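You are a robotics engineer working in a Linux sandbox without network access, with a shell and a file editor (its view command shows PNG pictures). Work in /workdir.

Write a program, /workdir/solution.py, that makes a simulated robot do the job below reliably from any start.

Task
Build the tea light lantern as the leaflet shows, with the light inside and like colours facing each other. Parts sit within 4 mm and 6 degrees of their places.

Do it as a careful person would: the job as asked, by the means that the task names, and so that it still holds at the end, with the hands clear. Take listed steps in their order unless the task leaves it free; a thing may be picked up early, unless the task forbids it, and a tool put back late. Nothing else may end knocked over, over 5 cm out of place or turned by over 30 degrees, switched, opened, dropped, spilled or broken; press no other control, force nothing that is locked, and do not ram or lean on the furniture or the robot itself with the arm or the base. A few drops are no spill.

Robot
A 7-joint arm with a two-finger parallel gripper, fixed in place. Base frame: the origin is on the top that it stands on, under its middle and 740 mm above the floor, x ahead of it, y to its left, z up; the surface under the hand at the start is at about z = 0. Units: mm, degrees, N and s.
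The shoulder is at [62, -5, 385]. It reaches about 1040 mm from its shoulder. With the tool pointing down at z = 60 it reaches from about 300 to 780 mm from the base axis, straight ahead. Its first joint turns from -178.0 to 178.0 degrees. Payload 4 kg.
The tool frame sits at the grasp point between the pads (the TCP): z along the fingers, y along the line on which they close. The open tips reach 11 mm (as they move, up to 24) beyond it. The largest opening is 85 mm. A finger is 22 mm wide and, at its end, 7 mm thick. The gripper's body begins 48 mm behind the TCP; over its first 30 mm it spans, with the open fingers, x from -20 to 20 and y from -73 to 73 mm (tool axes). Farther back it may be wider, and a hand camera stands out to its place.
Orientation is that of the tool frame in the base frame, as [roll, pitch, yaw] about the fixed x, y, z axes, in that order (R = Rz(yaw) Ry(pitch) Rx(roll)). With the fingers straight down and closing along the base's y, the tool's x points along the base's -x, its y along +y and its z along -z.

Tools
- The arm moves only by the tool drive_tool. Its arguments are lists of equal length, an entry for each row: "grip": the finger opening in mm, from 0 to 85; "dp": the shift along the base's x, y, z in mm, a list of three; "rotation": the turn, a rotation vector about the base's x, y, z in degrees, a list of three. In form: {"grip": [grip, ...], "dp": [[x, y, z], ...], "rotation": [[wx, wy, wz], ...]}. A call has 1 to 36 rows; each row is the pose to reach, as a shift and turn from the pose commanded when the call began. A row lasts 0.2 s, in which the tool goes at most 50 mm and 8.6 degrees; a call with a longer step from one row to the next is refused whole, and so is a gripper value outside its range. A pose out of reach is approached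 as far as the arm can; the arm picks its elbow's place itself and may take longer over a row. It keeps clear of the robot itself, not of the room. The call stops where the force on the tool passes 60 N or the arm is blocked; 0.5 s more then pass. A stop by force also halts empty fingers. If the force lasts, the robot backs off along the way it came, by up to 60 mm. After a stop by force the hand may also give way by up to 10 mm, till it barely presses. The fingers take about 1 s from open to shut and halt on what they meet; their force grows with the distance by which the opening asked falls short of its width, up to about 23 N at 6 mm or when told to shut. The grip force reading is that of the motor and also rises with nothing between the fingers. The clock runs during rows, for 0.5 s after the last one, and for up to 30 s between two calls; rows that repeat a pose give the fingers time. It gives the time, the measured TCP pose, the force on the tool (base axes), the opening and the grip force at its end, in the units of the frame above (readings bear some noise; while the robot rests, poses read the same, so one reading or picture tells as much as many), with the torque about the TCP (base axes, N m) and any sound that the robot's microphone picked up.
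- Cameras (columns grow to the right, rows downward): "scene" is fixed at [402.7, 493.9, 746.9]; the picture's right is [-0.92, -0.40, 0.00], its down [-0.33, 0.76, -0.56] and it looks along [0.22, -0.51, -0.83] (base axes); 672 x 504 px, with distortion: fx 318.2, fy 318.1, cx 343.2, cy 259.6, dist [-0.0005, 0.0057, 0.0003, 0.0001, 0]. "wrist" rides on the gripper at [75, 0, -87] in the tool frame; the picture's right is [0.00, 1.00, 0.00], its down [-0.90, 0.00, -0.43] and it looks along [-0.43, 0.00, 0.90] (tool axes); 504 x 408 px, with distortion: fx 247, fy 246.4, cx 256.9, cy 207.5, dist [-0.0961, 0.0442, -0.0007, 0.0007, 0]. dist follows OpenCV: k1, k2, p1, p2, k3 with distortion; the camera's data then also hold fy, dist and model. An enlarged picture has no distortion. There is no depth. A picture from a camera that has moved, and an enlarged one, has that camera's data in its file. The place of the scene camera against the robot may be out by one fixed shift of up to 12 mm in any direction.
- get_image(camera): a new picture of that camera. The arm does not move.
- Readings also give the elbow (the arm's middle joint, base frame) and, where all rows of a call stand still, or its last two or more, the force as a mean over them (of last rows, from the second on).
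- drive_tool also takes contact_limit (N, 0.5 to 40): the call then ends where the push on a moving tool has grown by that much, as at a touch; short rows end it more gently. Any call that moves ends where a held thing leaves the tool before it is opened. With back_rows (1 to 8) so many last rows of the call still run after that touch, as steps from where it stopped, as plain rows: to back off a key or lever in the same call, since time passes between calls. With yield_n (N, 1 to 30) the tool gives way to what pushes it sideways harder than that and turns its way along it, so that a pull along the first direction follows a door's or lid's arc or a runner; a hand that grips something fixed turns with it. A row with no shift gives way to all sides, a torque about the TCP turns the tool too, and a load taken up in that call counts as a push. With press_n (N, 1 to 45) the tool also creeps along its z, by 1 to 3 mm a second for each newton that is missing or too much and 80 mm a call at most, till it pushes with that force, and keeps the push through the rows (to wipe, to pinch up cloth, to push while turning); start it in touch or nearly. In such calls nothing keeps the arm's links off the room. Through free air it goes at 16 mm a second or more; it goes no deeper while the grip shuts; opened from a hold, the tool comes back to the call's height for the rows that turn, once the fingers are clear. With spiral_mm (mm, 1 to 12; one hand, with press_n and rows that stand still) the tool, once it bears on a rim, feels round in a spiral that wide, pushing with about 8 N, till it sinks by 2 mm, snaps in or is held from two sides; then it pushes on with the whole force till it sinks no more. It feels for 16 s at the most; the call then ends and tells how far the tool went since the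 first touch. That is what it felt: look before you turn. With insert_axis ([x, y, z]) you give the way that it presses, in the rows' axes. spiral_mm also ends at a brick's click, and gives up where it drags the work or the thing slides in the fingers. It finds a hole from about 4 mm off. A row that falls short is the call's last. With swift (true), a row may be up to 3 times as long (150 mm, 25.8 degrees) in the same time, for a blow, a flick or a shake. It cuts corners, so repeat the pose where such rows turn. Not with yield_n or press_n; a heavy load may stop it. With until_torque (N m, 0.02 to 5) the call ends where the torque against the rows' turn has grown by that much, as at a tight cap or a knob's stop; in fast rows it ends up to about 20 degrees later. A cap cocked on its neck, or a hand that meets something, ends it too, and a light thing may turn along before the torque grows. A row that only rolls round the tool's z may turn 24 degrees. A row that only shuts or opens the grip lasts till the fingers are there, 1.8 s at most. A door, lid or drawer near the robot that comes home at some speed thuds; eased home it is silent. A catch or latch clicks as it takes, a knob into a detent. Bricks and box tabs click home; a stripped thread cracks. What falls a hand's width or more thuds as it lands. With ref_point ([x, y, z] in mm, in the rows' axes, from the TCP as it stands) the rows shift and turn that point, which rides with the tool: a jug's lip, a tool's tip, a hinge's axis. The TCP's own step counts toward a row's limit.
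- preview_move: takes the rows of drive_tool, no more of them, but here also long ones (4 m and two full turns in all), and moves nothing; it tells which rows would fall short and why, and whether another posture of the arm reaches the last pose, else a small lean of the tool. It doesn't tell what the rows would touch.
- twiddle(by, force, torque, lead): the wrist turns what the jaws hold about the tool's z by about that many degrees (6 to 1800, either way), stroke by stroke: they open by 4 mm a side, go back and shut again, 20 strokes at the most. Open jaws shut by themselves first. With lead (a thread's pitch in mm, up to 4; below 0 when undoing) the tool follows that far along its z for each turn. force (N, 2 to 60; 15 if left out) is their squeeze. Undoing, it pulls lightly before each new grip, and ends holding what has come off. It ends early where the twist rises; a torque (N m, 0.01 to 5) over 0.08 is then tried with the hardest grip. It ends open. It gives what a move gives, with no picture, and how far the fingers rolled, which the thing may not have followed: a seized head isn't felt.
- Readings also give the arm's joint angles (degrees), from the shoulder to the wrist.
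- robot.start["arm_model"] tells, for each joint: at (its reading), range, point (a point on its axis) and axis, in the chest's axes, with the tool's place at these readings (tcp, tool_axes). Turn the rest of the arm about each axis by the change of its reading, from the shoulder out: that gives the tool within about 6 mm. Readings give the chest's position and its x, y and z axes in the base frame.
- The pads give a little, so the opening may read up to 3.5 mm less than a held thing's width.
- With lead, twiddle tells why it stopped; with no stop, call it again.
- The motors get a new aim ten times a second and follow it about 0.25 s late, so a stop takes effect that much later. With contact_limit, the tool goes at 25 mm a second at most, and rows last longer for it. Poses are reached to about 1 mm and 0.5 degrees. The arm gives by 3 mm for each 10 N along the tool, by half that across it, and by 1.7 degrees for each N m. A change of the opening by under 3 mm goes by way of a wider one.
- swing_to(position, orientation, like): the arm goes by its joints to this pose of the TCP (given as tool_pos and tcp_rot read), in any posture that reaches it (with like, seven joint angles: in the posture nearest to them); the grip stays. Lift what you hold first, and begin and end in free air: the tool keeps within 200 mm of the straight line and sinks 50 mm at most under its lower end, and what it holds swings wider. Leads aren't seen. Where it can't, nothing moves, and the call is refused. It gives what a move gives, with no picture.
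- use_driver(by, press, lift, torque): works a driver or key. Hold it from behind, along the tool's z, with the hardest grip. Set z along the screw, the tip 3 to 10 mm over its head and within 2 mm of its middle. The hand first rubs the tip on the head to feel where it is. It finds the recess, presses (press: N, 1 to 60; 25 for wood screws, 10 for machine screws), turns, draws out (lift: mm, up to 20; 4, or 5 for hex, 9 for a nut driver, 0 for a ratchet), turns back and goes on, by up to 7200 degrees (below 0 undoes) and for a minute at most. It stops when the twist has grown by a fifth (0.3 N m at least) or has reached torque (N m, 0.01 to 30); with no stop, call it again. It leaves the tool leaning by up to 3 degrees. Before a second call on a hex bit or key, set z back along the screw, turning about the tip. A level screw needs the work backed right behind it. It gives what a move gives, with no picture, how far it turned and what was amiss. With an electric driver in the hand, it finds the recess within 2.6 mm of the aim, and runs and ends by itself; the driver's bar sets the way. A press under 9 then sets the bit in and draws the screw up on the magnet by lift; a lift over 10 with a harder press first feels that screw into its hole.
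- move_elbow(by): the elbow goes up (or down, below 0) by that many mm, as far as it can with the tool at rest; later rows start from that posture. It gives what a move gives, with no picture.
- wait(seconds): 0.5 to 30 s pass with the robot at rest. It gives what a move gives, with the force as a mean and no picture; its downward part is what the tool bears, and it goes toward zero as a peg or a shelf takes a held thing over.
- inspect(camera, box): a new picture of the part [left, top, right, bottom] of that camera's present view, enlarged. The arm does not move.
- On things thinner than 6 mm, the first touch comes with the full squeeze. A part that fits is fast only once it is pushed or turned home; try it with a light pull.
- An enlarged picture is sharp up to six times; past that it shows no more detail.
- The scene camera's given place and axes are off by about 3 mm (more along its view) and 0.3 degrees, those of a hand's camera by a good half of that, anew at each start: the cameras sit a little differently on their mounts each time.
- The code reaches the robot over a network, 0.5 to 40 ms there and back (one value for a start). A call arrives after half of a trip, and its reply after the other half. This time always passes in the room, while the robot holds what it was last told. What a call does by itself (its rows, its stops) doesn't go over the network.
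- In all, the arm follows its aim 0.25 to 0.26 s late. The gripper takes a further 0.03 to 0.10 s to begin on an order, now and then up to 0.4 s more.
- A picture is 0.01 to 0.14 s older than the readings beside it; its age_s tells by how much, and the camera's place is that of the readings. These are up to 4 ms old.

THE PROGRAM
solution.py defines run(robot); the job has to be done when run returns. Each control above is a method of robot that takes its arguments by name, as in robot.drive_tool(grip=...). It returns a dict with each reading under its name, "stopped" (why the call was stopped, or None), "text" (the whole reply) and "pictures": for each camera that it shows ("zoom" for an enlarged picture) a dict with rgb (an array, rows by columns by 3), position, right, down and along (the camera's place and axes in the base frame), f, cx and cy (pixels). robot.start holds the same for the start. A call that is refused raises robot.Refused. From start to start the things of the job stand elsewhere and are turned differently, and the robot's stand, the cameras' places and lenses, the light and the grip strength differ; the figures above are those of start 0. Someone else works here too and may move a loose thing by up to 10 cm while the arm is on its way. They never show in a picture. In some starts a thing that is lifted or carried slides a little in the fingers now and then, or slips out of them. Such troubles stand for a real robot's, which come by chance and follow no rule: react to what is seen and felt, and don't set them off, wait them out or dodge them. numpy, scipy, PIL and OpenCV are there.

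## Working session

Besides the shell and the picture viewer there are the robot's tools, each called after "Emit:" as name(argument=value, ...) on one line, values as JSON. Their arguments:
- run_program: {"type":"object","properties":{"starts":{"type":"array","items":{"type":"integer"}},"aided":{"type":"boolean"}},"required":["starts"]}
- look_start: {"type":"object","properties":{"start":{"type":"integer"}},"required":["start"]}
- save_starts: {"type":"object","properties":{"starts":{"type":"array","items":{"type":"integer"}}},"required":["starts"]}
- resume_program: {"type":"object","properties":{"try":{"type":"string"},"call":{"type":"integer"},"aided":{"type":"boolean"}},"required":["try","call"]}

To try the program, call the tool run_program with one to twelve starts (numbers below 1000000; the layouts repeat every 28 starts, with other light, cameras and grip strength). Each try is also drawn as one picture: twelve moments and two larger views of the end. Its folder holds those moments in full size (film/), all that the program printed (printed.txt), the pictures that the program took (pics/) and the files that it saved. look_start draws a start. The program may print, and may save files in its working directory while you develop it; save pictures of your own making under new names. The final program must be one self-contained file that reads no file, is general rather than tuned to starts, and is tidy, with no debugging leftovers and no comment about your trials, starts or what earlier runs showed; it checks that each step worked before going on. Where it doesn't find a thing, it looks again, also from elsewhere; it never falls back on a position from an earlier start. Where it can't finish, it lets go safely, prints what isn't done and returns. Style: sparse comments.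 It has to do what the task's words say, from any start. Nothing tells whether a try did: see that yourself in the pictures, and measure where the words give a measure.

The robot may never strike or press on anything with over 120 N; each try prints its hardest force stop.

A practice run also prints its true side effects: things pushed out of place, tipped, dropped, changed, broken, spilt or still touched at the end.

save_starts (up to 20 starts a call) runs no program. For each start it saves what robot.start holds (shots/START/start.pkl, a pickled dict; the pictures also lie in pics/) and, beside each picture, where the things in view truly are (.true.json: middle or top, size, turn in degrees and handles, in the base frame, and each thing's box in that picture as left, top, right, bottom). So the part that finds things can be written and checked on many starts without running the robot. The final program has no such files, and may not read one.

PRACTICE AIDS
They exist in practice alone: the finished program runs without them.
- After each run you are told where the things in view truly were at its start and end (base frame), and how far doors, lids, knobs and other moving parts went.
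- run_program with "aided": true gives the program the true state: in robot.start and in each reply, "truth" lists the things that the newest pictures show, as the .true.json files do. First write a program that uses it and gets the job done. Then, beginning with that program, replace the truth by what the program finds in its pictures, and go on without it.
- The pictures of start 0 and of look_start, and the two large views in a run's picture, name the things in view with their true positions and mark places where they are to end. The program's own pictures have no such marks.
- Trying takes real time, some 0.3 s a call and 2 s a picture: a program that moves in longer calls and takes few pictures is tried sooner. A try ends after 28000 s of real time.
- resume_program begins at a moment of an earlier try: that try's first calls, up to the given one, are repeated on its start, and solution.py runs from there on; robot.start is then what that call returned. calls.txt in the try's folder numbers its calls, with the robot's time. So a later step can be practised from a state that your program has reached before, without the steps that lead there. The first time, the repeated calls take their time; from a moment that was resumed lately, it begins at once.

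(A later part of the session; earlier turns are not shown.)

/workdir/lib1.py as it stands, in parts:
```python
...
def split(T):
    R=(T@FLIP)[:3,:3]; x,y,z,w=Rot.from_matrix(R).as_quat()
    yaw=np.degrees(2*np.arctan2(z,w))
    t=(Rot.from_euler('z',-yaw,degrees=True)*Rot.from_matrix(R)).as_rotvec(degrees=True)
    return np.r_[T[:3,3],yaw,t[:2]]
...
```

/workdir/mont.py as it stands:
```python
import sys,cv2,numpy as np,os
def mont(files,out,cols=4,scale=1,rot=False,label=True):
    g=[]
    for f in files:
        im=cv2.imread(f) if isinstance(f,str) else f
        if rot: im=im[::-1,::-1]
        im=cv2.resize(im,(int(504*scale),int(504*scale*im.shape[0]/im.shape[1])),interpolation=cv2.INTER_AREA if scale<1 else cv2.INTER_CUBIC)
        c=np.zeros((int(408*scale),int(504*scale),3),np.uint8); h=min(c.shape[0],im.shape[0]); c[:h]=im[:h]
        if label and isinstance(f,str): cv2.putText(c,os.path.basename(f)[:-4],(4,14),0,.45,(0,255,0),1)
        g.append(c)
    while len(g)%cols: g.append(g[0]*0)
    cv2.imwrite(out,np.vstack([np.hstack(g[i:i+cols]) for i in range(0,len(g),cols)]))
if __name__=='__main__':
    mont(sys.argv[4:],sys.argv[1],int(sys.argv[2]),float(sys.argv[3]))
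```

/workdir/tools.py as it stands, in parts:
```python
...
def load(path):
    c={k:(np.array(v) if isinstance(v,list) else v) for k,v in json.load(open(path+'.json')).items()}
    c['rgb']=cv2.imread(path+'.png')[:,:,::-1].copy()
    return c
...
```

Emit:
run_program(starts=[1,9,27,8], aided=true)

```text
start 1: the program crashed; ended at 247 s after 215 calls; force stops 0; side effects: lantern pane is still touched; picture: runs/010_start1/film.png
truly, at the start (base frame, mm): battery tea light middle [764.0, 170.0, 27.0], turned -100.0 degrees; grooved lantern post middle [675.0, 215.0, 70.0], turned 0.0 degrees; grooved lantern post middle [728.0, 215.0, 70.0], turned 0.0 degrees; grooved lantern post middle [781.0, 215.0, 70.0], turned 0.0 degrees; grooved lantern post middle [834.0, 215.0, 70.0], turned 0.0 degrees; red window panel middle [425.0, 220.0, 58.0], turned -90.0 degrees; blue window panel middle [375.0, 220.0, 58.0], turned -90.0 degrees; red window panel middle [325.0, 220.0, 58.0], turned -90.0 degrees; blue window panel middle [275.0, 220.0, 58.0], turned -90.0 degrees; stepped lantern roof middle [365.0, 85.0, 33.0], turned -180.0 degrees; lantern leaflet middle [625.0, -112.0, 133.0], turned 178.0 degrees; marble lantern plinth middle [550.0, 185.0, 23.0], turned -180.0 degrees; black project board middle [550.0, 160.0, 15.0], turned -180.0 degrees
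truly, at the end (base frame, mm): battery tea light middle [550.0, 185.0, 51.0], turned -157.0 degrees; grooved lantern post middle [508.0, 226.0, 74.0], turned -90.0 degrees; grooved lantern post middle [591.0, 227.0, 74.0], turned -180.0 degrees; grooved lantern post middle [593.0, 143.0, 74.0], turned 90.0 degrees; grooved lantern post middle [509.0, 138.0, 74.0], turned 0.0 degrees; red window panel middle [549.0, 144.0, 176.0], turned 180.0 degrees; blue window panel middle [375.0, 220.0, 58.0], turned -90.0 degrees; red window panel middle [325.0, 220.0, 58.0], turned -90.0 degrees; blue window panel middle [275.0, 220.0, 58.0], turned -90.0 degrees; stepped lantern roof middle [365.0, 85.0, 33.0], turned 180.0 degrees; marble lantern plinth middle [550.0, 185.0, 23.0], turned -180.0 degrees; black project board middle [550.0, 160.0, 15.0], turned 180.0 degrees; lantern leaflet middle [625.0, -112.0, 133.0], turned 178.0 degrees
, -0.6] g 24.7 0.1 [ 22.  39. -13. 109.  15.  34.  45.] el [305.3, 95.6, 714.8]  []
  232.2 [424.03 219.98 143.73] err [1.07 0.82 0.17] F [0.6, -0.2, -0.6] g 24.7 0.0 [ 22.  39. -13. 109.  15.  34.  45.] el [305.3, 95.6, 714.8]  []
  233.1 [423.97 219.5  143.79] err [ 0.43  0.2  -0.09] F [-0.5, 0.1, 0.1] g 24.7 0.1 [ 22.  39. -13. 110.  15.  34.  45.] el [306.0, 94.1, 713.9]  []
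  236.0 [423.97 219.5   88.79] err [ 0.33 -0.2  -0.79] F [0.1, 0.7, 0.5] g 24.7 0.1 [ 24.  45. -10. 111.  18.  25.  43.] el [336.6, 114.7, 679.9]  []
  236.9 [424.39 219.92  89.39] err [-0.39  0.38 -0.39] F [-0.8, 0.0, -0.5] g 24.7 0.1 [ 24.  45. -10. 111.  17.  26.  43.] el [334.7, 115.1, 682.0]  []
  237.8 [424.99 219.74  89.39] err [ 0.21  0.76 -0.19] F [-0.1, 0.1, 0.7] g 24.7 0.1 [ 24.  45. -10. 110.  17.  26.  43.] el [333.4, 118.0, 680.5]  []
# window at 237.8 gap 24.7 [0.  0.  0.5] (-90.0, 0)
  239.4 [424.99 219.74  89.39] err [ 0.11  0.46 -0.39] F [0.08, -0.09, 0.0] g 5.2 36.4 [ 24.  45. -10. 110.  18.  26.  43.] el [333.6, 117.6, 678.5]  []
# window held 239.4 gap 5.2 [0.  0.  0.5] (-90.0, 0)
  241.1 [424.99 219.74 134.39] err [-0.29  0.76  0.51] F [0.2, -0.3, -1.3] g 5.2 36.7 [ 22.  40. -13. 110.  16.  32.  44.] el [309.7, 99.3, 709.8]  []
# window up 241.1 gap 5.2 [  0.4   -0.35 -28.4 ] (-90.0, 0)
  244.3 [424.99 219.74 224.39] err [-0.09 -0.44 -0.09] F [0.2, 0.3, 0.0] g 5.2 36.2 [ 31.  29.   0. 105.   0.  46.  -1.] el [236.4, 98.1, 754.0]  []
  246.7 [550.2 142.9 238. ] err [-0.4  1.1  0.6] F [-0.8, 2.1, 0.2] g 5.2 36.2 [ 21.  37.   8.  87.  -6.  57. -11.] el [296.1, 86.0, 721.7]  []
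# window over 246.7 gap 5.2 [ -0.44  -0.27 -31.1 ] (180.0, 1)
# SLID





























































Traceback (most recent call last):
  File "solution.py", line 403, in run
    job(('window',i),gw,[K@pose((0,0,0),90*k)@pose((0,-42,32),f) for f in (0,180)],25,100)
    ~~~^^^^^^^^^^^^^^^^^^^^^^^^^^^^^^^^^^^^^^^^^^^^^^^^^^^^^^^^^^^^^^^^^^^^^^^^^^^^^^^^^^^
  File "solution.py", line 384, in job
    if t is None or norm(np.array(t['centre'])-apply(a.T@rel,(0,0,MID[kind])))>30: pic('lost'); raise Failure('slid')
                                                                                                ^^^^^^^^^^^^^^^^^^^^^
<run_path>.Failure: slid

start 9: the program ran to its end; ended at 346 s after 302 calls; force stops 0; side effects: none; picture: runs/010_start9/film.png
truly, at the start (base frame, mm): battery tea light middle [573.0, 360.0, 25.0], turned -68.0 degrees; grooved lantern post middle [675.0, 265.0, 70.0], turned 0.0 degrees; grooved lantern post middle [728.0, 265.0, 70.0], turned 0.0 degrees; grooved lantern post middle [781.0, 265.0, 70.0], turned 0.0 degrees; grooved lantern post middle [834.0, 265.0, 70.0], turned 0.0 degrees; red window panel middle [425.0, 270.0, 58.0], turned -90.0 degrees; blue window panel middle [375.0, 270.0, 58.0], turned -90.0 degrees; red window panel middle [325.0, 270.0, 58.0], turned -90.0 degrees; blue window panel middle [275.0, 270.0, 58.0], turned -90.0 degrees; stepped lantern roof middle [319.0, 150.0, 33.0], turned 9.0 degrees; lantern leaflet middle [629.0, -61.0, 133.0], turned 179.0 degrees; marble lantern plinth middle [550.0, 235.0, 23.0], turned -180.0 degrees; black project board middle [550.0, 210.0, 15.0], turned -180.0 degrees
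truly, at the end (base frame, mm): grooved lantern post middle [508.0, 277.0, 74.0], turned -90.0 degrees; grooved lantern post middle [592.0, 277.0, 74.0], turned 179.0 degrees; grooved lantern post middle [508.0, 193.0, 74.0], turned 0.0 degrees; red window panel middle [550.0, 277.0, 82.0], turned 179.0 degrees; blue window panel middle [509.0, 235.0, 82.0], turned -90.0 degrees; stepped lantern roof middle [550.0, 235.0, 149.0], turned 0.0 degrees; marble lantern plinth middle [550.0, 235.0, 23.0], turned -180.0 degrees; black project board middle [550.0, 210.0, 15.0], turned -180.0 degrees; lantern leaflet middle [629.0, -61.0, 133.0], turned 179.0 degrees
  39.  50.] el [356.4, 99.6, 665.6]  []
  326.0 [506.9  236.02 193.6 ] err [ 2.1  -1.92 -0.4 ] F [-0.6, -0.1, 0.3] g 20.7 0.0 [ 18.  41. -16.  91.  13.  50.  52.] el [323.8, 78.1, 703.9]  []
# window in 326.0 gap 20.7 [1.  0.  0.5] (-90.0, 0)
# plan ('roof', 0) 0.2660140348393196 [319. 150.  67.  39.   0.   0.] [550. 235. 183.  30.   0.   0.]
  328.4 [319. 150. 152.] err [ 1.5 -0.4 -1.3] F [0.3, -0.1, -0.1] g 44.9 0.0 [ 30.  28.  -0. 132.   2.  21.   7.] el [235.9, 92.5, 754.7]  []
# roof seen 328.4 gap 44.9 [ 0. -1.  0.] (9.0, 0)
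  329.8 [317.49 150.39 123.3 ] err [ 0.51  0.11 -0.7 ] F [-0.2, 0.5, -0.1] g 44.9 0.0 [ 29.  33.  -1. 134.   2.  13.   7.] el [260.7, 107.3, 738.4]  []
  330.7 [318.09 150.09 122.94] err [0.81 0.41 0.16] F [0.3, 0.1, 1.0] g 44.9 0.0 [ 29.  33.  -1. 134.   2.  13.   7.] el [263.0, 107.2, 739.2]  []
  333.6 [318.09 150.09  67.94] err [ 1.01 -0.29 -0.34] F [-0.1, -0.1, 0.7] g 44.9 0.0 [ 30.  43.  -0. 135.   2.   1.   7.] el [313.0, 138.7, 690.0]  []
# roof at 333.6 gap 44.9 [ 0. -1.  0.] (9.0, 0)
  335.2 [318.09 150.09  67.94] err [ 1.11 -0.29 -0.14] F [0.05, 0.05, 0.19] g 20.1 33.2 [ 30.  43.  -0. 135.   2.   1.   7.] el [315.4, 138.8, 690.2]  []
# roof held 335.2 gap 20.1 [0. 0. 0.] (9.0, 0)
  336.9 [318.09 150.09 112.94] err [ 1.41  1.31 -0.34] F [-0.8, 0.6, 0.1] g 20.1 33.2 [ 29.  35.  -1. 134.   2.  10.   6.] el [271.9, 110.6, 730.6]  []
# roof up 336.9 gap 20.1 [-0.3 -0.6  0.2] (9.0, 0)
  340.0 [550.17 234.77 216.8 ] err [ 1.13 -0.17  0.9 ] F [0.3, 1.0, -0.4] g 20.1 32.7 [27. 42.  2. 80. -1. 58.  6.] el [315.7, 124.5, 697.6]  []
# roof over 340.0 gap 20.1 [ 0.27 -0.31  0.1 ] (1.0, 1)
  341.1 [549.04 234.96 194.89] err [ 1.06 -0.36  0.71] F [0.4, -0.2, -0.4] g 20.1 32.9 [26. 43.  2. 84. -2. 53.  6.] el [316.9, 123.7, 692.3]  []
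# roof near 341.1 gap 20.1 [-0.07 -0.84  0.2 ] (0.0, 0)
  343.3 [549.04 234.96 183.6 ] err [1.46 0.24 0.  ] F [0.1, 0.9, 0.7] g 20.1 32.4 [27. 44.  2. 84. -2. 51.  6.] el [324.3, 125.6, 686.2] stopped in row 8: the force on the tool  []
# seat [ 0.57  0.44 -0.2 ]
# roof down 343.3 gap 20.1 [-0.47 -0.44  0.2 ] (0.0, 0)
  344.5 [549.04 234.96 183.6 ] err [1.36 0.14 0.  ] F [-0.27, -0.01, -0.05] g 36.8 0.1 [27. 44.  2. 84. -2. 51.  6.] el [324.3, 125.6, 686.2]  []
  345.8 [549.04 234.96 263.6 ] err [1.86 0.84 0.7 ] F [0.4, 0.5, -0.2] g 36.8 0.0 [27. 38.  2. 79. -1. 63.  5.] el [296.5, 112.8, 714.9]  []
# roof in 345.8 gap 36.8 [0. 0. 0.] (0.0, 0)

start 27: the program crashed; ended at 222 s after 196 calls; force stops 0; side effects: none; picture: runs/010_start27/film.png
truly, at the start (base frame, mm): battery tea light middle [762.0, 147.0, 27.0], turned -24.0 degrees; grooved lantern post middle [675.0, 215.0, 70.0], turned 0.0 degrees; grooved lantern post middle [728.0, 215.0, 70.0], turned 0.0 degrees; grooved lantern post middle [781.0, 215.0, 70.0], turned 0.0 degrees; grooved lantern post middle [834.0, 215.0, 70.0], turned 0.0 degrees; red window panel middle [425.0, 220.0, 58.0], turned -90.0 degrees; blue window panel middle [375.0, 220.0, 58.0], turned -90.0 degrees; red window panel middle [325.0, 220.0, 58.0], turned -90.0 degrees; blue window panel middle [275.0, 220.0, 58.0], turned -90.0 degrees; stepped lantern roof middle [365.0, 85.0, 33.0], turned -180.0 degrees; marble lantern plinth middle [550.0, 185.0, 23.0], turned -180.0 degrees; black project board middle [550.0, 160.0, 15.0], turned -180.0 degrees
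truly, at the end (base frame, mm): battery tea light middle [550.0, 184.0, 51.0], turned 96.0 degrees; grooved lantern post middle [509.0, 226.0, 74.0], turned -90.0 degrees; grooved lantern post middle [593.0, 226.0, 74.0], turned 180.0 degrees; grooved lantern post middle [593.0, 142.0, 74.0], turned 90.0 degrees; grooved lantern post middle [509.0, 143.0, 74.0], turned 0.0 degrees; red window panel middle [427.0, 220.0, 58.0], turned -90.0 degrees; blue window panel middle [375.0, 220.0, 58.0], turned -90.0 degrees; red window panel middle [325.0, 220.0, 58.0], turned -90.0 degrees; blue window panel middle [275.0, 220.0, 58.0], turned -90.0 degrees; stepped lantern roof middle [365.0, 85.0, 33.0], turned 180.0 degrees; black project board middle [550.0, 160.0, 15.0], turned 180.0 degrees; marble lantern plinth middle [551.0, 185.0, 23.0], turned -180.0 degrees; lantern leaflet middle [565.0, -103.0, 133.0], turned -179.0 degrees
89.  90.   0.   0.] [550. 143. 113.   0.   0.   0.]
  211.3 [425. 220. 174.] err [-1.  -1.  -0.1] F [-0.7, -0.2, 0.3] g 25.2 0.0 [ 21.  35. -14. 108.  13.  38.  47.] el [284.8, 80.4, 729.5]  []
# window seen 211.3 gap 25.2 [0.  0.  0.5] (-90.0, 0)
  212.7 [426.  221.  144.1] err [-1.6 -0.3  0.4] F [-0.2, -0.7, -0.1] g 25.2 0.0 [ 22.  39. -13. 109.  15.  34.  45.] el [303.1, 93.4, 714.4]  []
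  213.7 [426.36 220.58 143.8 ] err [-0.96  0.42  0.6 ] F [-0.3, -0.4, 0.0] g 25.2 0.1 [ 22.  39. -13. 109.  15.  34.  45.] el [303.1, 93.4, 714.4]  []
  214.6 [426.12 219.98 143.56] err [-0.72 -0.08  0.64] F [-0.4, 0.3, 0.7] g 25.2 0.0 [ 22.  39. -13. 109.  15.  34.  46.] el [304.0, 90.5, 711.4]  []
  217.6 [426.12 219.98  88.56] err [-1.02  0.12  0.64] F [0.1, 0.5, 0.6] g 25.2 0.0 [ 24.  45. -10. 110.  17.  26.  44.] el [337.6, 115.3, 680.0]  []
# window at 217.6 gap 25.2 [0.  0.  0.5] (-90.0, 0)
  219.0 [426.12 219.98  88.56] err [-0.92  0.12  0.64] F [0.05, 0.29, -0.14] g 5.3 22.1 [ 24.  45. -10. 110.  17.  26.  44.] el [337.6, 115.3, 680.0]  []
# window held 219.0 gap 5.3 [0.  0.  0.5] (-90.0, 0)
  220.8 [426.12 219.98 133.56] err [-0.12  0.82  0.94] F [-1.1, 0.3, -0.4] g 0.0 13.1 [ 22.  40. -13. 109.  16.  33.  45.] el [308.9, 96.3, 709.1]  []
# window up 220.8 gap 0.0 [  1.2  -0.7 -44.8] (-90.0, 3)
  222.0 [427.9 221.5 135.7] err [0. 0. 0.] F [1.5, 1.9, 1.4] g 0.0 19.3 [ 22.  40. -13. 109.  16.  33.  45.] el [311.7, 95.1, 711.6] stopped in row 1: the held thing left th []
# TRAVEL STOPPED stopped in row 1: the held thing left the tool; the commanded pose is now the measured one
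# window over 222.0 gap 0.0 [ -0.87  -1.51 -46.  ] (-90.0, 3)
# SLID





























































Traceback (most recent call last):
  File "solution.py", line 403, in run
    job(('window',i),gw,[K@pose((0,0,0),90*k)@pose((0,-42,32),f) for f in (0,180)],25,100)
    ~~~^^^^^^^^^^^^^^^^^^^^^^^^^^^^^^^^^^^^^^^^^^^^^^^^^^^^^^^^^^^^^^^^^^^^^^^^^^^^^^^^^^^
  File "solution.py", line 384, in job
    if t is None or norm(np.array(t['centre'])-apply(a.T@rel,(0,0,MID[kind])))>30: pic('lost'); raise Failure('slid')
                                                                                                ^^^^^^^^^^^^^^^^^^^^^
<run_path>.Failure: slid

start 8: the program ran to its end; ended at 361 s after 316 calls; force stops 0; side effects: none; picture: runs/010_start8/film.png
truly, at the start (base frame, mm): battery tea light middle [31.0, -418.0, 27.0], turned -25.0 degrees; grooved lantern post middle [215.0, -575.0, 70.0], turned -90.0 degrees; grooved lantern post middle [215.0, -628.0, 70.0], turned -90.0 degrees; grooved lantern post middle [215.0, -681.0, 70.0], turned -90.0 degrees; grooved lantern post middle [215.0, -734.0, 70.0], turned -90.0 degrees; red window panel middle [220.0, -325.0, 58.0], turned -180.0 degrees; blue window panel middle [220.0, -275.0, 58.0], turned -180.0 degrees; red window panel middle [220.0, -225.0, 58.0], turned -180.0 degrees; blue window panel middle [220.0, -175.0, 58.0], turned -180.0 degrees; stepped lantern roof middle [87.0, -230.0, 33.0], turned -33.0 degrees; marble lantern plinth middle [185.0, -450.0, 23.0], turned 90.0 degrees; black project board middle [160.0, -450.0, 15.0], turned 90.0 degrees
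truly, at the end (base frame, mm): grooved lantern post middle [227.0, -492.0, 74.0], turned 89.0 degrees; grooved lantern post middle [142.0, -492.0, 74.0], turned 0.0 degrees; grooved lantern post middle [143.0, -408.0, 74.0], turned -90.0 degrees; blue window panel middle [184.0, -492.0, 82.0], turned 180.0 degrees; stepped lantern roof middle [186.0, -451.0, 149.0], turned 0.0 degrees; marble lantern plinth middle [185.0, -450.0, 23.0], turned 90.0 degrees; black project board middle [160.0, -450.0, 15.0], turned 90.0 degrees; lantern leaflet middle [-111.0, -434.0, 133.0], turned 91.0 degrees
6  123.8 ] err [-0.47 -1.64 -0.5 ] F [1.2, 0.8, -0.5] g 44.8 0.0 [-83.  33.   8. 137. -21.  21.   2.] el [83.0, -228.8, 737.8]  []
  341.9 [  86.03 -231.47  124.01] err [ 0.17 -1.83 -0.71] F [-0.2, 0.3, 0.0] g 44.8 0.1 [-83.  33.   8. 137. -21.  21.   1.] el [83.0, -228.8, 737.8]  []
  344.8 [  86.03 -231.47   69.01] err [ 2.27 -0.93  0.09] F [-0.3, -0.7, 0.4] g 44.8 0.1 [-88.  44.   0. 138. -25.   9.   4.] el [63.5, -292.1, 687.3]  []
  345.8 [  84.64 -231.91   68.75] err [ 0.76 -1.39 -0.05] F [-0.7, -0.4, -0.9] g 44.8 0.1 [-88.  44.   0. 138. -24.   9.   5.] el [64.5, -293.2, 687.5]  []
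# roof at 345.8 gap 44.8 [0. 0. 0.] (-33.0, 0)
  347.4 [  84.64 -231.91   68.75] err [ 0.86 -1.49  0.05] F [0.31, -0.01, 0.12] g 20.4 21.1 [-88.  44.   0. 138. -24.   9.   5.] el [64.5, -293.2, 687.5]  []
# roof held 347.4 gap 20.4 [0. 0. 0.] (-33.0, 0)
  349.1 [  84.64 -231.91  113.75] err [ 0.56 -1.49 -0.45] F [0.1, -0.5, -0.4] g 20.4 20.8 [-84.  35.   6. 137. -22.  19.   3.] el [83.2, -240.8, 729.9]  []
# roof up 349.1 gap 20.4 [-0.7  0.  -0.5] (-33.0, 0)
  353.4 [ 185.59 -453.67  217.8 ] err [ 1.21 -2.33  0.5 ] F [0.2, 0.8, -0.6] g 20.4 21.1 [-70.  40.   7.  86.  -5.  64.   3.] el [147.8, -258.7, 705.9]  []
# roof over 353.4 gap 20.4 [-0.23 -0.61 -0.49] (0.0, 0)
  354.6 [ 184.35 -451.24  196.31] err [ 1.75 -0.96  0.39] F [-1.1, -0.7, -1.3] g 20.4 20.6 [-70.  42.   7.  88.  -5.  61.   4.] el [150.0, -265.5, 700.7]  []
  355.5 [ 184.08 -452.04  196.37] err [ 1.12 -0.66  0.53] F [0.3, 0.2, -1.1] g 20.4 21.2 [-70.  42.   7.  88.  -5.  61.   4.] el [147.9, -263.6, 700.9]  []
  356.4 [ 184.36 -452.55  196.31] err [ 1.24 -0.95 -0.31] F [-0.6, -0.1, -0.7] g 20.4 20.2 [-70.  42.   7.  88.  -5.  61.   4.] el [148.3, -265.3, 699.3]  []
# roof near 356.4 gap 20.4 [ 0.03 -0.09 -0.19] (0.0, 0)
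  358.7 [ 184.36 -452.55  184.8 ] err [ 2.04 -1.55  0.  ] F [0.5, 0.7, -1.0] g 20.4 20.5 [-70.  43.   7.  88.  -5.  60.   4.] el [152.0, -271.7, 692.9] stopped in row 8: the force on the tool  []
# seat [ 0.74 -0.56 -0.01]
# roof down 358.7 gap 20.4 [ 0.23 -0.49  0.01] (0.0, 0)
  360.1 [ 184.36 -452.55  184.8 ] err [ 2.04 -1.55  0.  ] F [-0.3, -0.16, 0.03] g 36.8 0.0 [-70.  43.   7.  88.  -5.  60.   4.] el [152.0, -271.7, 692.9]  []
  361.4 [ 184.36 -452.55  264.8 ] err [ 4.24 -2.15  0.5 ] F [0.1, -0.2, 0.3] g 36.8 0.0 [-70.  36.   8.  83.  -5.  71.   3.] el [140.0, -237.9, 724.0]  []
# roof in 361.4 gap 36.8 [ 1. -1.  0.] (0.0, 0)
```

```bash
cd /workdir; grep -h "elbow" runs/010_start{1,8}/printed.txt | cut -c1-200; grep -H "^# .* \(up\|over\)" runs/008_*/printed.txt runs/010_*/printed.txt | awk '{print}' | python3 -c "
import sys,re
for l in sys.stdin:
    m=re.search(r'\[([^\]]*)\]',l)
    if not m: print(l.strip()); continue
    v=[float(x) for x in m.group(1).replace(',',' ').split()]
    if sum(x*x for x in v)**.5>2: print(l.strip())
"; grep -h "^# \(plan\|seat\|.* in \)" runs/010_start9/printed.txt | cut -c1-150
```

```text
  elbow [249.6, -72.0, 753.3] [235.1, -28.1, 766.8] [219.94  26.77 773.3 ] dt 1.4999999999999996 [ 0.1  0.5 -0.9] [-0.3  0.9  0.1] [ -7.  25. -25.  82.  11.  75.  98.] None
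  elbow [285.2, -2.3, 741.1] [285.2, -2.3, 741.1] [269.38  56.07 745.68] dt 0.8000000000000007 [ 0.   0.1 -0.2] [ 0.73 -0.21 -0.6 ] [  1.  33. -20. 113.   6.  23.  29.] None
  elbow [285.2, -2.3, 741.1] [285.2, -2.3, 741.1] [269.52  56.16 745.58] dt 0.8000000000000007 [0.  0.  0.1] [ 0.73 -0.21 -0.5 ] [  1.  33. -20. 113.   6.  23.  29.] None
  elbow [384.2, 23.7, 651.2] [364.4, 66.0, 666.7] [350.62 109.36 668.99] dt 1.3000000000000007 [-1.2  0.   0. ] [ 0.1 -0.7 -0.5] [ 14.  48. -12.  90.  13.  44.  80.] None
  elbow [329.6, 168.7, 658.3] [340.6, 136.1, 666.2] [349.83 109.01 669.93] dt 1.2999999999999972 [ 0.2 -0.2  0. ] [-0.6 -0.4 -0.3] [ 27.  48.  10.  90. -12.  44. -26.] None
  elbow [324.4, 180.9, 657.8] [330.7, 156.1, 666.2] [349.9  109.59 669.64] dt 1.2000000000000028 [0.4 0.3 0.7] [-0.3 -0.3  0.2] [ 30.  48.  16.  90. -17.  44. -76.] None
  elbow [351.6, -0.3, 689.3] [351.0, 7.9, 691.5] [331.2   73.42 698.26] dt 1.3000000000000043 [0.9 0.4 0.1] [ 0.2  0.3 -0.2] [  3.  44. -18. 109.  12.  12.  20.] None
  elbow [449.2, -79.1, 518.0] [445.4, -7.9, 557.9] [441.96  19.74 560.48] dt 2.200000000000003 [0.4 0.2 0.9] [ 0.38 -0.96 -1.81] [ -1.  66. -10.  49. -17.  58.  80.] None
  elbow [356.6, -88.3, 669.2] [331.2, 14.4, 705.3] [326.9   50.89 706.32] dt 3.1999999999999957 [1.2 0.  0.2] [-0.02  0.22  0.28] [  4.  41.  -8. 130.  14. -14.   6.] None
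  elbow [283.6, 203.5, 679.2] [292.0, 180.4, 684.7] [317.34 130.36 691.35] dt 1.0999999999999943 [0.3 0.1 0.5] [0.  0.6 0.2] [  39.   44.   20.   94.  -20.   46. -100.] None
  elbow [265.8, 173.1, 709.4] [270.7, 160.0, 713.0] [291.47 117.22 716.29] dt 1.1000000000000085 [-0.1 -0.1 -0.3] [ 0.05  0.2  -0.2 ] [  39.   39.   19.   92.  -15.   51. -104.] None
  elbow [425.3, 31.6, 595.2] [405.2, 73.8, 614.8] [392.23 112.22 617.6 ] dt 1.5 [ 0.1 -0.1 -0.3] [ 0.49 -0.13  0.08] [ 14.  57. -11.  63.   6.  61.  95.] None
  elbow [404.6, 56.2, 615.5] [382.9, 99.9, 630.9] [375.06 128.54 632.57] dt 1.4000000000000057 [-0.1  0.   0. ] [-0.7  0.1 -0.7] [ 18.  54.  -8.  69.   5.  62. 154.] None
  elbow [400.1, 177.5, 562.0] [405.6, 153.2, 572.8] [415.56 118.09 576.57] dt 1.3000000000000114 [ 0.3 -1.2 -0.1] [ 0.8 -1.7  0. ] [ 25.  63.  21.  43. -17.  61. -11.] None
  elbow [375.5, -29.5, 657.8] [368.9, 17.4, 668.3] [367.27  36.21 670.21] dt 1.299999999999983 [0.1 0.2 0.1] [ 0.7 -0.1  1.1] [  4.  48.  -4.  86. -16.  46.  94.] None
  elbow [399.1, 183.6, 550.0] [408.5, 154.4, 562.2] [419.68 118.86 568.24] dt 1.4000000000000057 [ 0.3 -0.2  0.2] [ 1.2 -1.1  1.2] [ 25.  65.  22.  44. -15.  50. -12.] None
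  elbow [333.2, 32.7, 705.2] [324.2, 50.8, 705.5] [306.28  94.35 712.89] dt 1.0 [-0.1 -0.2  0.5] [ 0.   0.6 -0.2] [ 12.  40. -15.  84.  12.  58.  60.] None
  elbow [33.3, -190.4, 760.6] [45.3, -184.6, 761.8] [ 105.42 -164.52  769.63] dt 1.0999999999999996 [ 0.2  0.  -0.8] [-1.   0.5 -0.4] [-92.  27. -27.  86.  13.  70.  63.] None
  elbow [45.3, -184.6, 761.8] [63.9, -176.3, 765.0] [ 105.78 -164.83  769.46] dt 1.1000000000000014 [-0.1 -0.1 -0.1] [-1.1  0.4 -0.4] [-87.  25. -18.  86.   8.  70.  67.] None
  elbow [175.4, -205.2, 733.9] [161.9, -206.4, 734.2] [ 120.43 -218.32  739.62] dt 1.0 [-0.2  0.2  0.9] [ 0.  -0.1 -0.8] [-62.  33.  19.  98. -13.  51. -68.] None
  elbow [32.4, -196.0, 757.9] [32.4, -196.0, 757.9] [  87.99 -185.44  761.7 ] dt 0.9000000000000021 [ 0.1 -0.1 -0.1] [ 0.46  0.29 -2.2 ] [-97.  28. -21. 124.   3.  17.  32.] None
  elbow [32.4, -196.0, 757.9] [32.4, -196.0, 757.9] [  88.11 -185.53  761.64] dt 0.8999999999999986 [-0.1 -0.1  0.1] [ 0.36  0.19 -2.1 ] [-97.  28. -21. 124.   3.  17.  32.] None
  elbow [49.2, -299.2, 679.2] [87.9, -287.1, 691.1] [ 136.71 -274.01  695.01] dt 1.4000000000000021 [-0.2 -0.1  0.3] [ 0.3 -0.4  1. ] [-84.  44. -14. 101.  16.  37.  76.] None
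  elbow [193.3, -258.5, 687.2] [170.7, -266.6, 692.9] [ 136.16 -273.27  695.8 ] dt 1.2000000000000028 [-0.1 -0.2 -0.1] [0.2 0.2 0.7] [-66.  43.  13. 102. -15.  37. -22.] None
  elbow [215.7, -252.3, 684.8] [193.7, -258.8, 689.6] [ 136.23 -274.24  694.93] dt 1.1999999999999957 [ 0.1 -0.4  0.3] [ 0.3 -0.8 -0.3] [-62.  43.  19. 102. -22.  38. -70.] None
  elbow [193.7, -258.8, 689.6] [179.0, -259.6, 688.8] [ 136.16 -274.01  695.15] dt 1.2000000000000028 [0.  0.2 0. ] [ 0.3 -0.6 -0.3] [-64.  43.  16. 102. -19.  37. -73.] None
  elbow [201.8, -197.6, 727.7] [194.6, -200.8, 728.2] [ 148.65 -218.01  733.83] dt 1.1000000000000085 [ 0.1  0.1 -0.3] [-0.17 -2.05 -1.  ] [-55.  35.  19. 106. -16.  42. -97.] None
  elbow [93.9, -340.1, 627.0] [108.5, -336.1, 635.0] [ 149.24 -326.18  635.43] dt 1.0 [ 0.6 -0.3 -1.3] [ 0.68 -0.62 -1.22] [-81.  55. -13.  69.  13.  57.  39.] None
  elbow [66.2, -331.0, 641.4] [114.3, -313.1, 659.4] [ 152.34 -302.5   662.56] dt 1.5 [-0.1  0.8 -0.6] [-0.   -0.58 -1.14] [-79.  49. -10.  81.  10.  51. 101.] None
  elbow [77.1, -309.8, 668.0] [130.7, -287.5, 683.0] [ 153.78 -280.01  684.78] dt 1.5 [ 0.2  0.3 -0.2] [0.9 0.2 0.3] [-75.  45.  -6.  90.   5.  46. 157.] None
  elbow [192.8, -324.5, 619.2] [165.2, -326.3, 628.9] [ 138.89 -333.44  629.27] dt 1.1999999999999886 [-0.4 -0.1  0.5] [ 0.19 -1.28 -0.94] [-71.  54.  13.  60. -15.  64.  50.] None
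  elbow [201.9, -355.5, 560.1] [190.2, -358.8, 563.9] [ 147.7  -368.34  568.61] dt 1.5 [-0.1  0.1 -0.2] [ 0.28 -0.5   0.32] [-69.  65.  21.  48. -19.  55.  -4.] None
runs/008_start0/printed.txt:# light up 23.2 gap 38.1 (array([-0.52, -2.61, -0.  ]), -51.0, 0)
runs/008_start0/printed.txt:# light over 27.5 gap 38.1 (array([-1.7, -1.1, -0.5]), -81.0, 0)
runs/008_start0/printed.txt:# roof up 264.2 gap 20.1 (array([2.98, 2.13, 0.27]), -56.0, 0)
runs/008_start0/printed.txt:# roof over 270.8 gap 20.1 (array([ 3.57, -0.  , -0.24]), -90.0, 0)
runs/008_start15/printed.txt:# light up 24.2 gap 37.9 (array([-0.16,  0.4 , -2.4 ]), 136.0, 0)
runs/008_start15/printed.txt:# light over 28.5 gap 37.9 (array([ 0.91,  0.71, -2.5 ]), 106.0, 0)
runs/008_start27/printed.txt:# light up 23.3 gap 0.2 (array([ -69.12,  -39.64, -161.31]), -22.0, 0)
runs/008_start27/printed.txt:# light over 29.8 gap 0.2 (array([141.26, -76.67, -36.41]), -22.0, 0)
runs/008_start8/printed.txt:# light over 25.3 gap 37.6 (array([ 0.32, -2.  , -1.2 ]), -85.0, 0)
runs/010_start1/printed.txt:# post over 98.1 gap 18.0 [ 0.13 -0.6  -5.7 ] (-89.0, 1)
runs/010_start1/printed.txt:# window up 241.1 gap 5.2 [  0.4   -0.35 -28.4 ] (-90.0, 0)
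runs/010_start1/printed.txt:# window over 246.7 gap 5.2 [ -0.44  -0.27 -31.1 ] (180.0, 1)
runs/010_start27/printed.txt:# light over 57.0 gap 37.6 [-0.32  0.14 -3.6 ] (96.0, 0)
runs/010_start27/printed.txt:# window up 220.8 gap 0.0 [  1.2  -0.7 -44.8] (-90.0, 3)
runs/010_start27/printed.txt:# window over 222.0 gap 0.0 [ -0.87  -1.51 -46.  ] (-90.0, 3)
runs/010_start9/printed.txt:# post over 133.4 gap 17.9 [-0.04 -0.5  -2.  ] (180.0, 0)
runs/010_start9/printed.txt:# window over 227.6 gap 5.4 [ 0.11 -0.24 -6.  ] (-180.0, 1)
runs/010_start9/printed.txt:# window over 261.7 gap 5.3 [-0.39 -0.49 -3.5 ] (-180.0, 0)
# plan ('light', 0) 0.18874862044559962 [573.  360.   35.5  30.    0.    0. ] [550.  235.   61.5  30.    0.    0. ]
# plan ('light', 0) 3.1396111291057434 [635.65 407.12  30.39  33.     0.    -5.  ] [548.61 234.2   62.39  30.     0.    -5.  ]
# seat [-0.14 -0.5  -0.  ]
# light in 72.1 gap 53.4 [ 0. -1.  0.] (-120.0, 0)
# plan ('post', 0) 9.937981612797552 [675. 265. 108.  -0.   0.   0.] [508. 277. 112. -90.   0.   0.]
# seat [-0.68  0.6   0.1 ]
# post in 111.2 gap 33.9 [0.  1.  0.5] (-89.0, 0)
# plan ('post', 1) 33.40736991659759 [728. 265. 108.   0.  -0.  -5.] [592. 277. 112. 180.  -0.  -5.]
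# seat [-0.48  0.02  2.5 ]
# post in 143.3 gap 34.0 [0.  0.  0.5] (-180.0, 0)
# plan ('post', 2) 11.00966660646207 [781. 265. 108.   0.  -0. -15.] [592. 193. 112.  90.   0. -15.]
# seat [0.23 0.76 0.2 ]
# post in 173.8 gap 34.0 [0.  1.  0.5] (90.0, 0)
# plan ('post', 3) 16.074203986670735 [834. 265. 108.  -0.   0. -25.] [508. 193. 112.  -0.   0. -25.]
# seat [ 0.1  -0.36 -0.2 ]
# post in 203.5 gap 34.1 [ 0.  -1.   0.5] (0.0, 0)
# plan ('window', 0) 16.20014140500462 [425. 270.  89.  90.   0.   0.] [550. 193. 113.   0.   0.   0.]
# seat [ 0.38 -0.81  0.3 ]
# window in 243.9 gap 22.0 [ 0.  -1.   0.5] (180.0, 0)
# plan ('window', 2) 16.178885657416956 [325. 270.  89.  90.   0.   0.] [550. 277. 113.  -0.   0.   0.]
# seat [-0.17 -0.12  0.21]
# window in 274.0 gap 20.7 [0.  0.  0.5] (-180.0, 0)
# plan ('window', 1) 2.3113250393918903 [375. 270.  89.  90.   0.   0.] [592. 235. 113.  90.   0.   0.]
# seat [-0.42 -0.1   0.  ]
# window in 299.5 gap 20.9 [-1.  -1.   0.5] (-90.0, 0)
# plan ('window', 3) 2.017015252179527 [275. 270.  89.  90.   0.   0.] [508. 235. 113.  90.   0.   0.]
# seat [ 0.44  0.78 -0.  ]
# window in 326.0 gap 20.7 [1.  0.  0.5] (-90.0, 0)
# plan ('roof', 0) 0.2660140348393196 [319. 150.  67.  39.   0.   0.] [550. 235. 183.  30.   0.   0.]
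# seat [ 0.57  0.44 -0.2 ]
# roof in 345.8 gap 36.8 [0. 0. 0.] (0.0, 0)
```

```bash
cd /workdir; python3 - <<'E'
import pickle,cv2
from mont import mont
R=pickle.load(open('runs/010_start9/rec.pkl','rb'))
print([(i,r['tag']) for i,r in enumerate(R)])
def im(r):
    a=r['pic']['rgb'][:,:,::-1].copy(); cv2.putText(a,r['tag'],(4,18),0,.6,(0,255,0),1); return a
mont([im(r) for r in R[8:16]+R[16:24]],'v/m.png',4,.85)
E
```

```text
[(0, 'over'), (1, 'over'), (2, 'over'), (3, 'plinth'), (4, 'plinth'), (5, 'plinth'), (6, 'plinth'), (7, 'plinth'), (8, 'light seen'), (9, 'light at'), (10, 'lost'), (11, 'light seen'), (12, 'light at'), (13, 'light held'), (14, 'light up'), (15, 'light over'), (16, 'light near'), (17, 'light down'), (18, 'light in'), (19, 'post seen'), (20, 'post at'), (21, 'post held'), (22, 'post up'), (23, 'post over'), (24, 'post near'), (25, 'post down'), (26, 'post in'), (27, 'post seen'), (28, 'post at'), (29, 'post held'), (30, 'post up'), (31, 'post over'), (32, 'post near'), (33, 'post down'), (34, 'post in'), (35, 'post seen'), (36, 'post at'), (37, 'post held'), (38, 'post up'), (39, 'post over'), (40, 'post near'), (41, 'post down'), (42, 'post in'), (43, 'post seen'), (44, 'post at'), (45, 'post held'), (46, 'post up'), (47, 'post over'), (48, 'post near'), (49, 'post down'), (50, 'post in'), (51, 'frame'), (52, 'window seen'), (53, 'window at'), (54, 'window held'), (55, 'window up'), (56, 'window over'), (57, 'window near'), (58, 'window down'), (59, 'window in'), (60, 'window seen'), (61, 'window at'), (62, 'window held'), (63, 'window up'), (64, 'window over'), (65, 'window near'), (66, 'window down'), (67, 'window in'), (68, 'window seen'), (69, 'window at'), (70, 'window held'), (71, 'window up'), (72, 'window over'), (73, 'window near'), (74,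 'window down'), (75, 'window in'), (76, 'window seen'), (77, 'window at'), (78, 'window held'), (79, 'window up'), (80, 'window over'), (81, 'window near'), (82, 'window down'), (83, 'window in'), (84, 'roof seen'), (85, 'roof at'), (86, 'roof held'), (87, 'roof up'), (88, 'roof over'), (89, 'roof near'), (90, 'roof down'), (91, 'roof in')]
```

View /workdir/v/m.png

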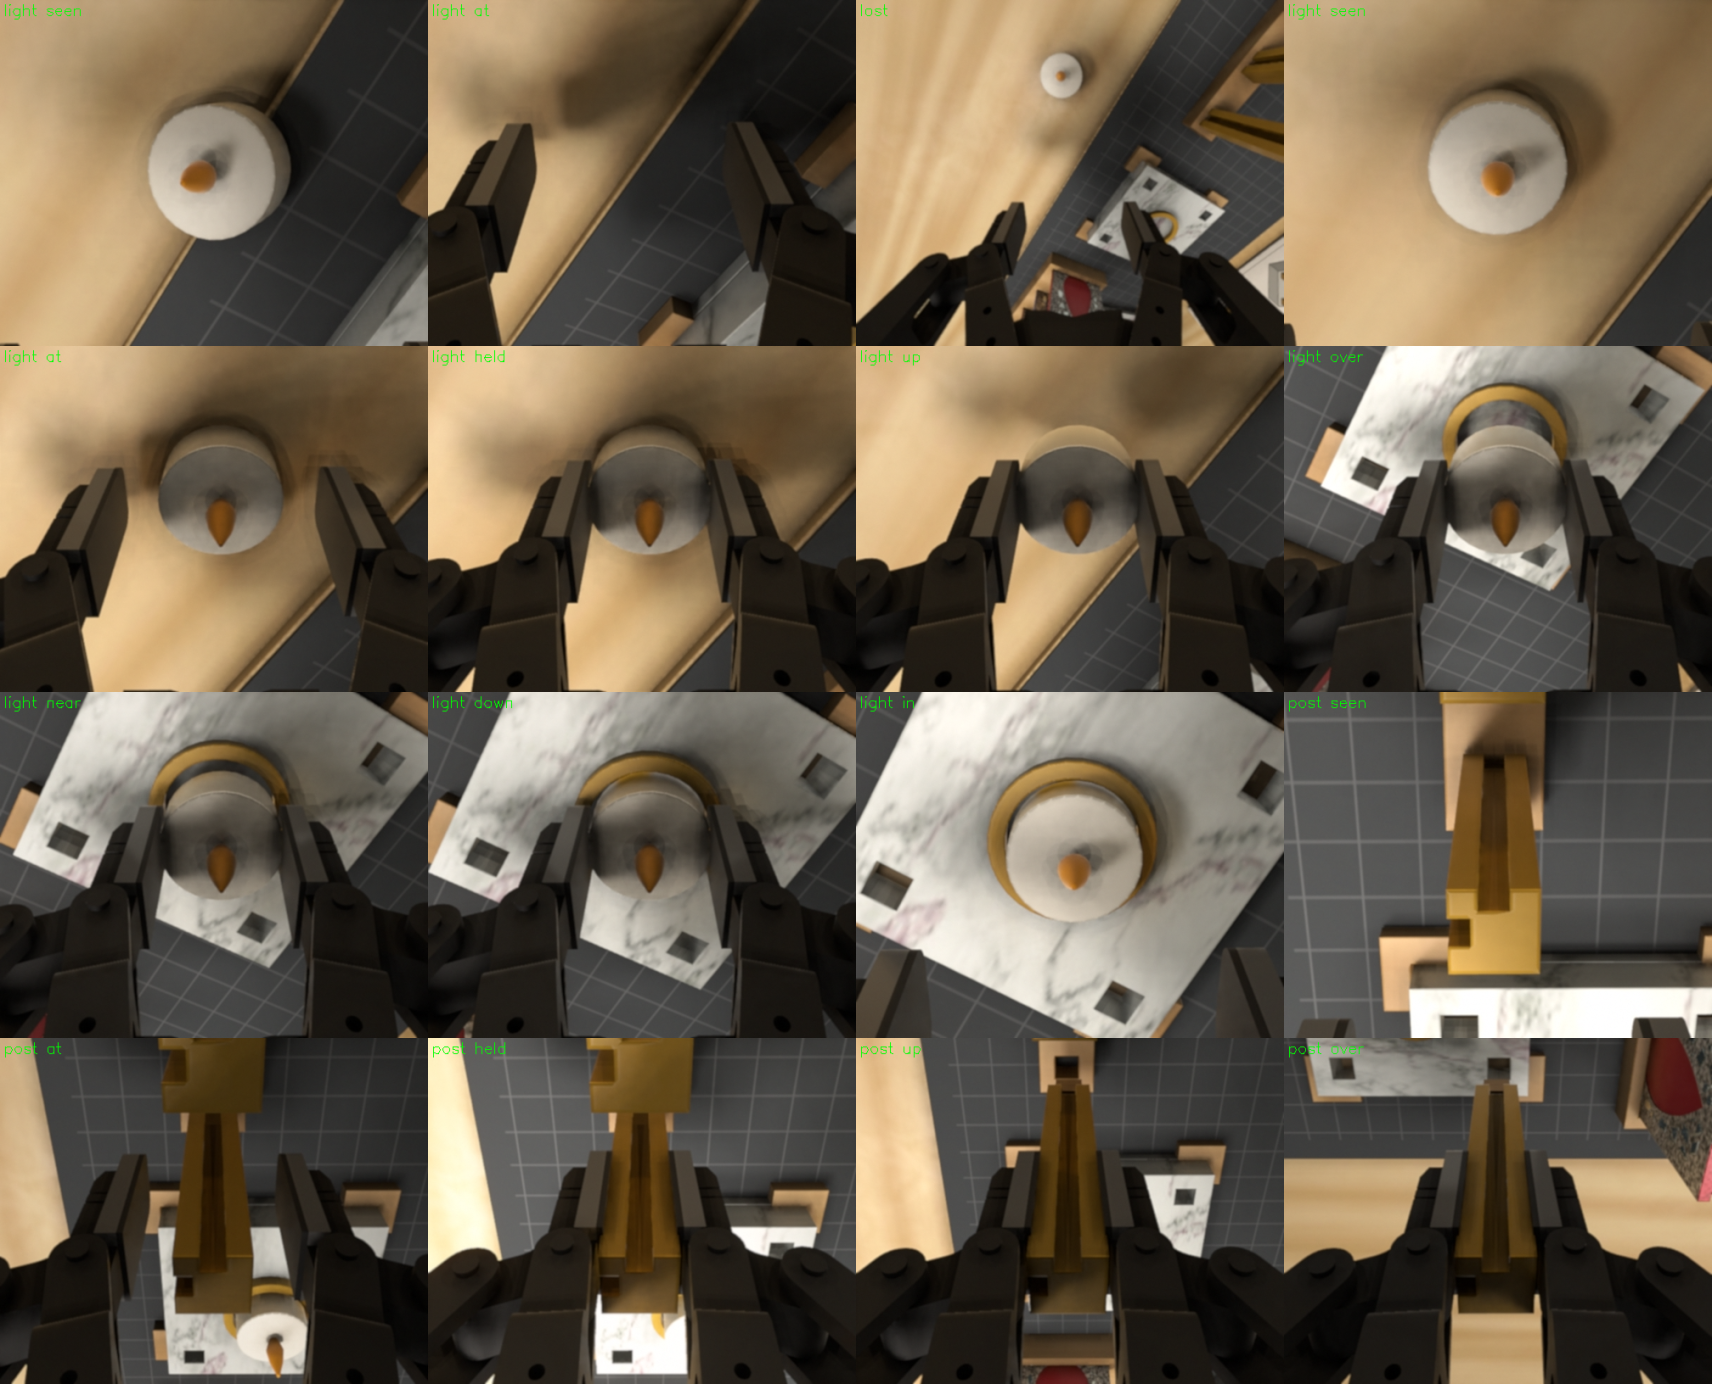

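```bash
cd /workdir; cat > show.py <<'E'
import pickle,cv2,sys
from mont import mont
R=pickle.load(open(f'runs/{sys.argv[1]}/rec.pkl','rb'))
def im(i):
    r=R[i];a=r['pic']['rgb'][:,:,::-1].copy(); cv2.putText(a,str(i)+' '+r['tag'],(4,18),0,.6,(0,255,0),1); return a
I=eval(sys.argv[2])
mont([im(i) for i in I],'v/m.png',int(sys.argv[3]) if len(sys.argv)>3 else 4,float(sys.argv[4]) if len(sys.argv)>4 else .85)
E
python3 show.py 010_start9 "[24,25,26,51,52,53,54,55,56,57,58,59,76,80,81,83]"
```

```text
(no output)
```

View /workdir/v/m.png

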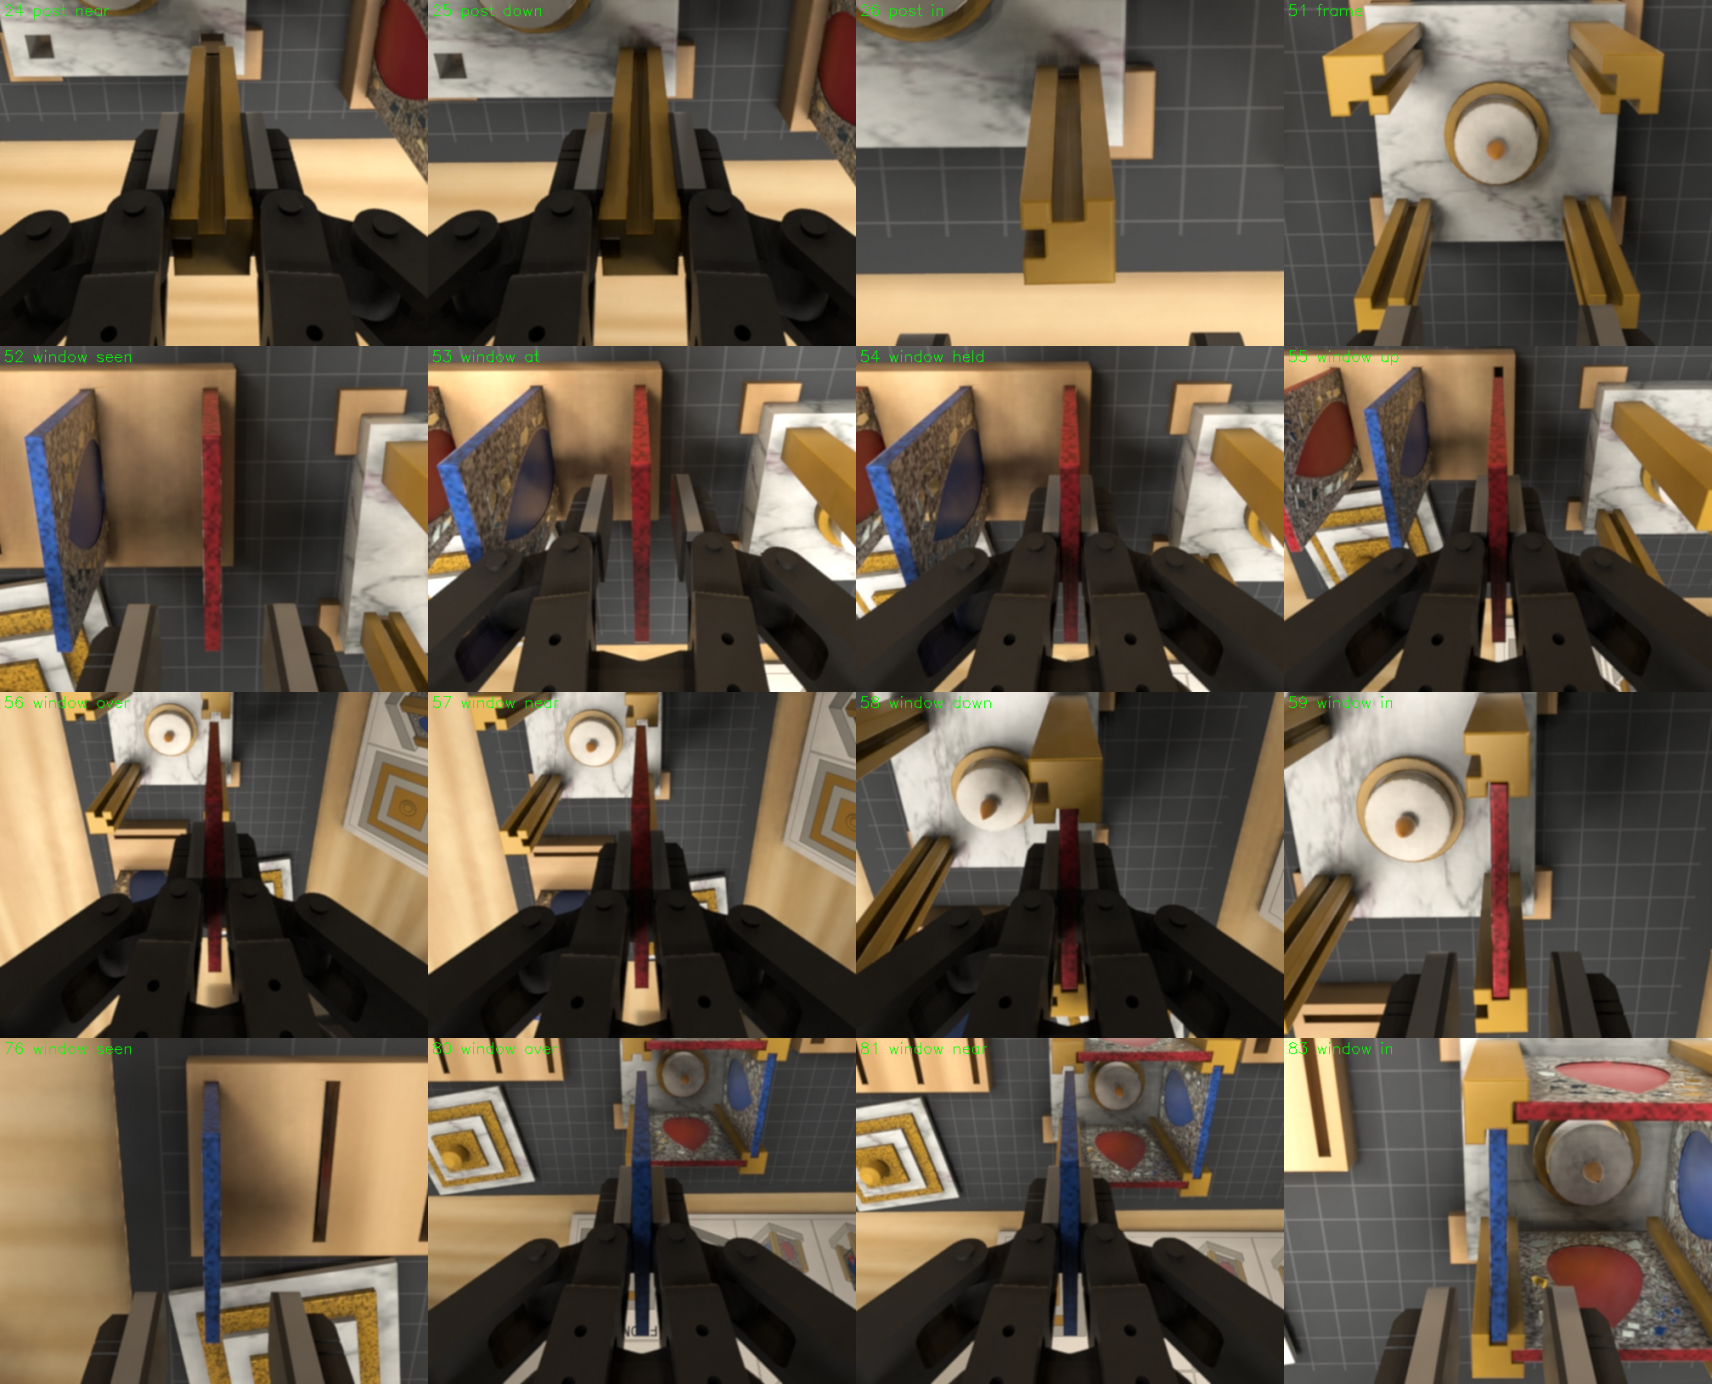

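```bash
cd /workdir; python3 - <<'E'
import pickle,cv2,numpy as np
from mont import mont
S=[s for s in range(28) if s!=7]
ims=[]
for s in S:
    d=pickle.load(open(f'shots/{s}/start.pkl','rb')); a=d['pictures']['scene']['rgb'][:,:,::-1].copy(); cv2.putText(a,str(s),(4,30),0,1,(0,255,0),2); ims.append(a)
mont(ims,'v/m.png',6,.62)
print(d['pictures']['wrist'].keys(), {k:v for k,v in d['pictures']['wrist'].items() if k!='rgb'})
E
```

```text
dict_keys(['position', 'right', 'down', 'along', 'f', 'cx', 'cy', 'fy', 'dist', 'model', 'age_s', 'rgb']) {'position': array([319.8, 325. , 408.1]), 'right': array([ 7.e-04,  1.e+00, -6.e-04]), 'down': array([ 9.028e-01, -3.000e-04,  4.301e-01]), 'along': array([ 4.301e-01, -9.000e-04, -9.028e-01]), 'f': 247.0, 'cx': 256.9, 'cy': 207.5, 'fy': 246.4, 'dist': array([-0.0961,  0.0442, -0.0007,  0.0007,  0.    ]), 'model': 'radial', 'age_s': 0.045}
```

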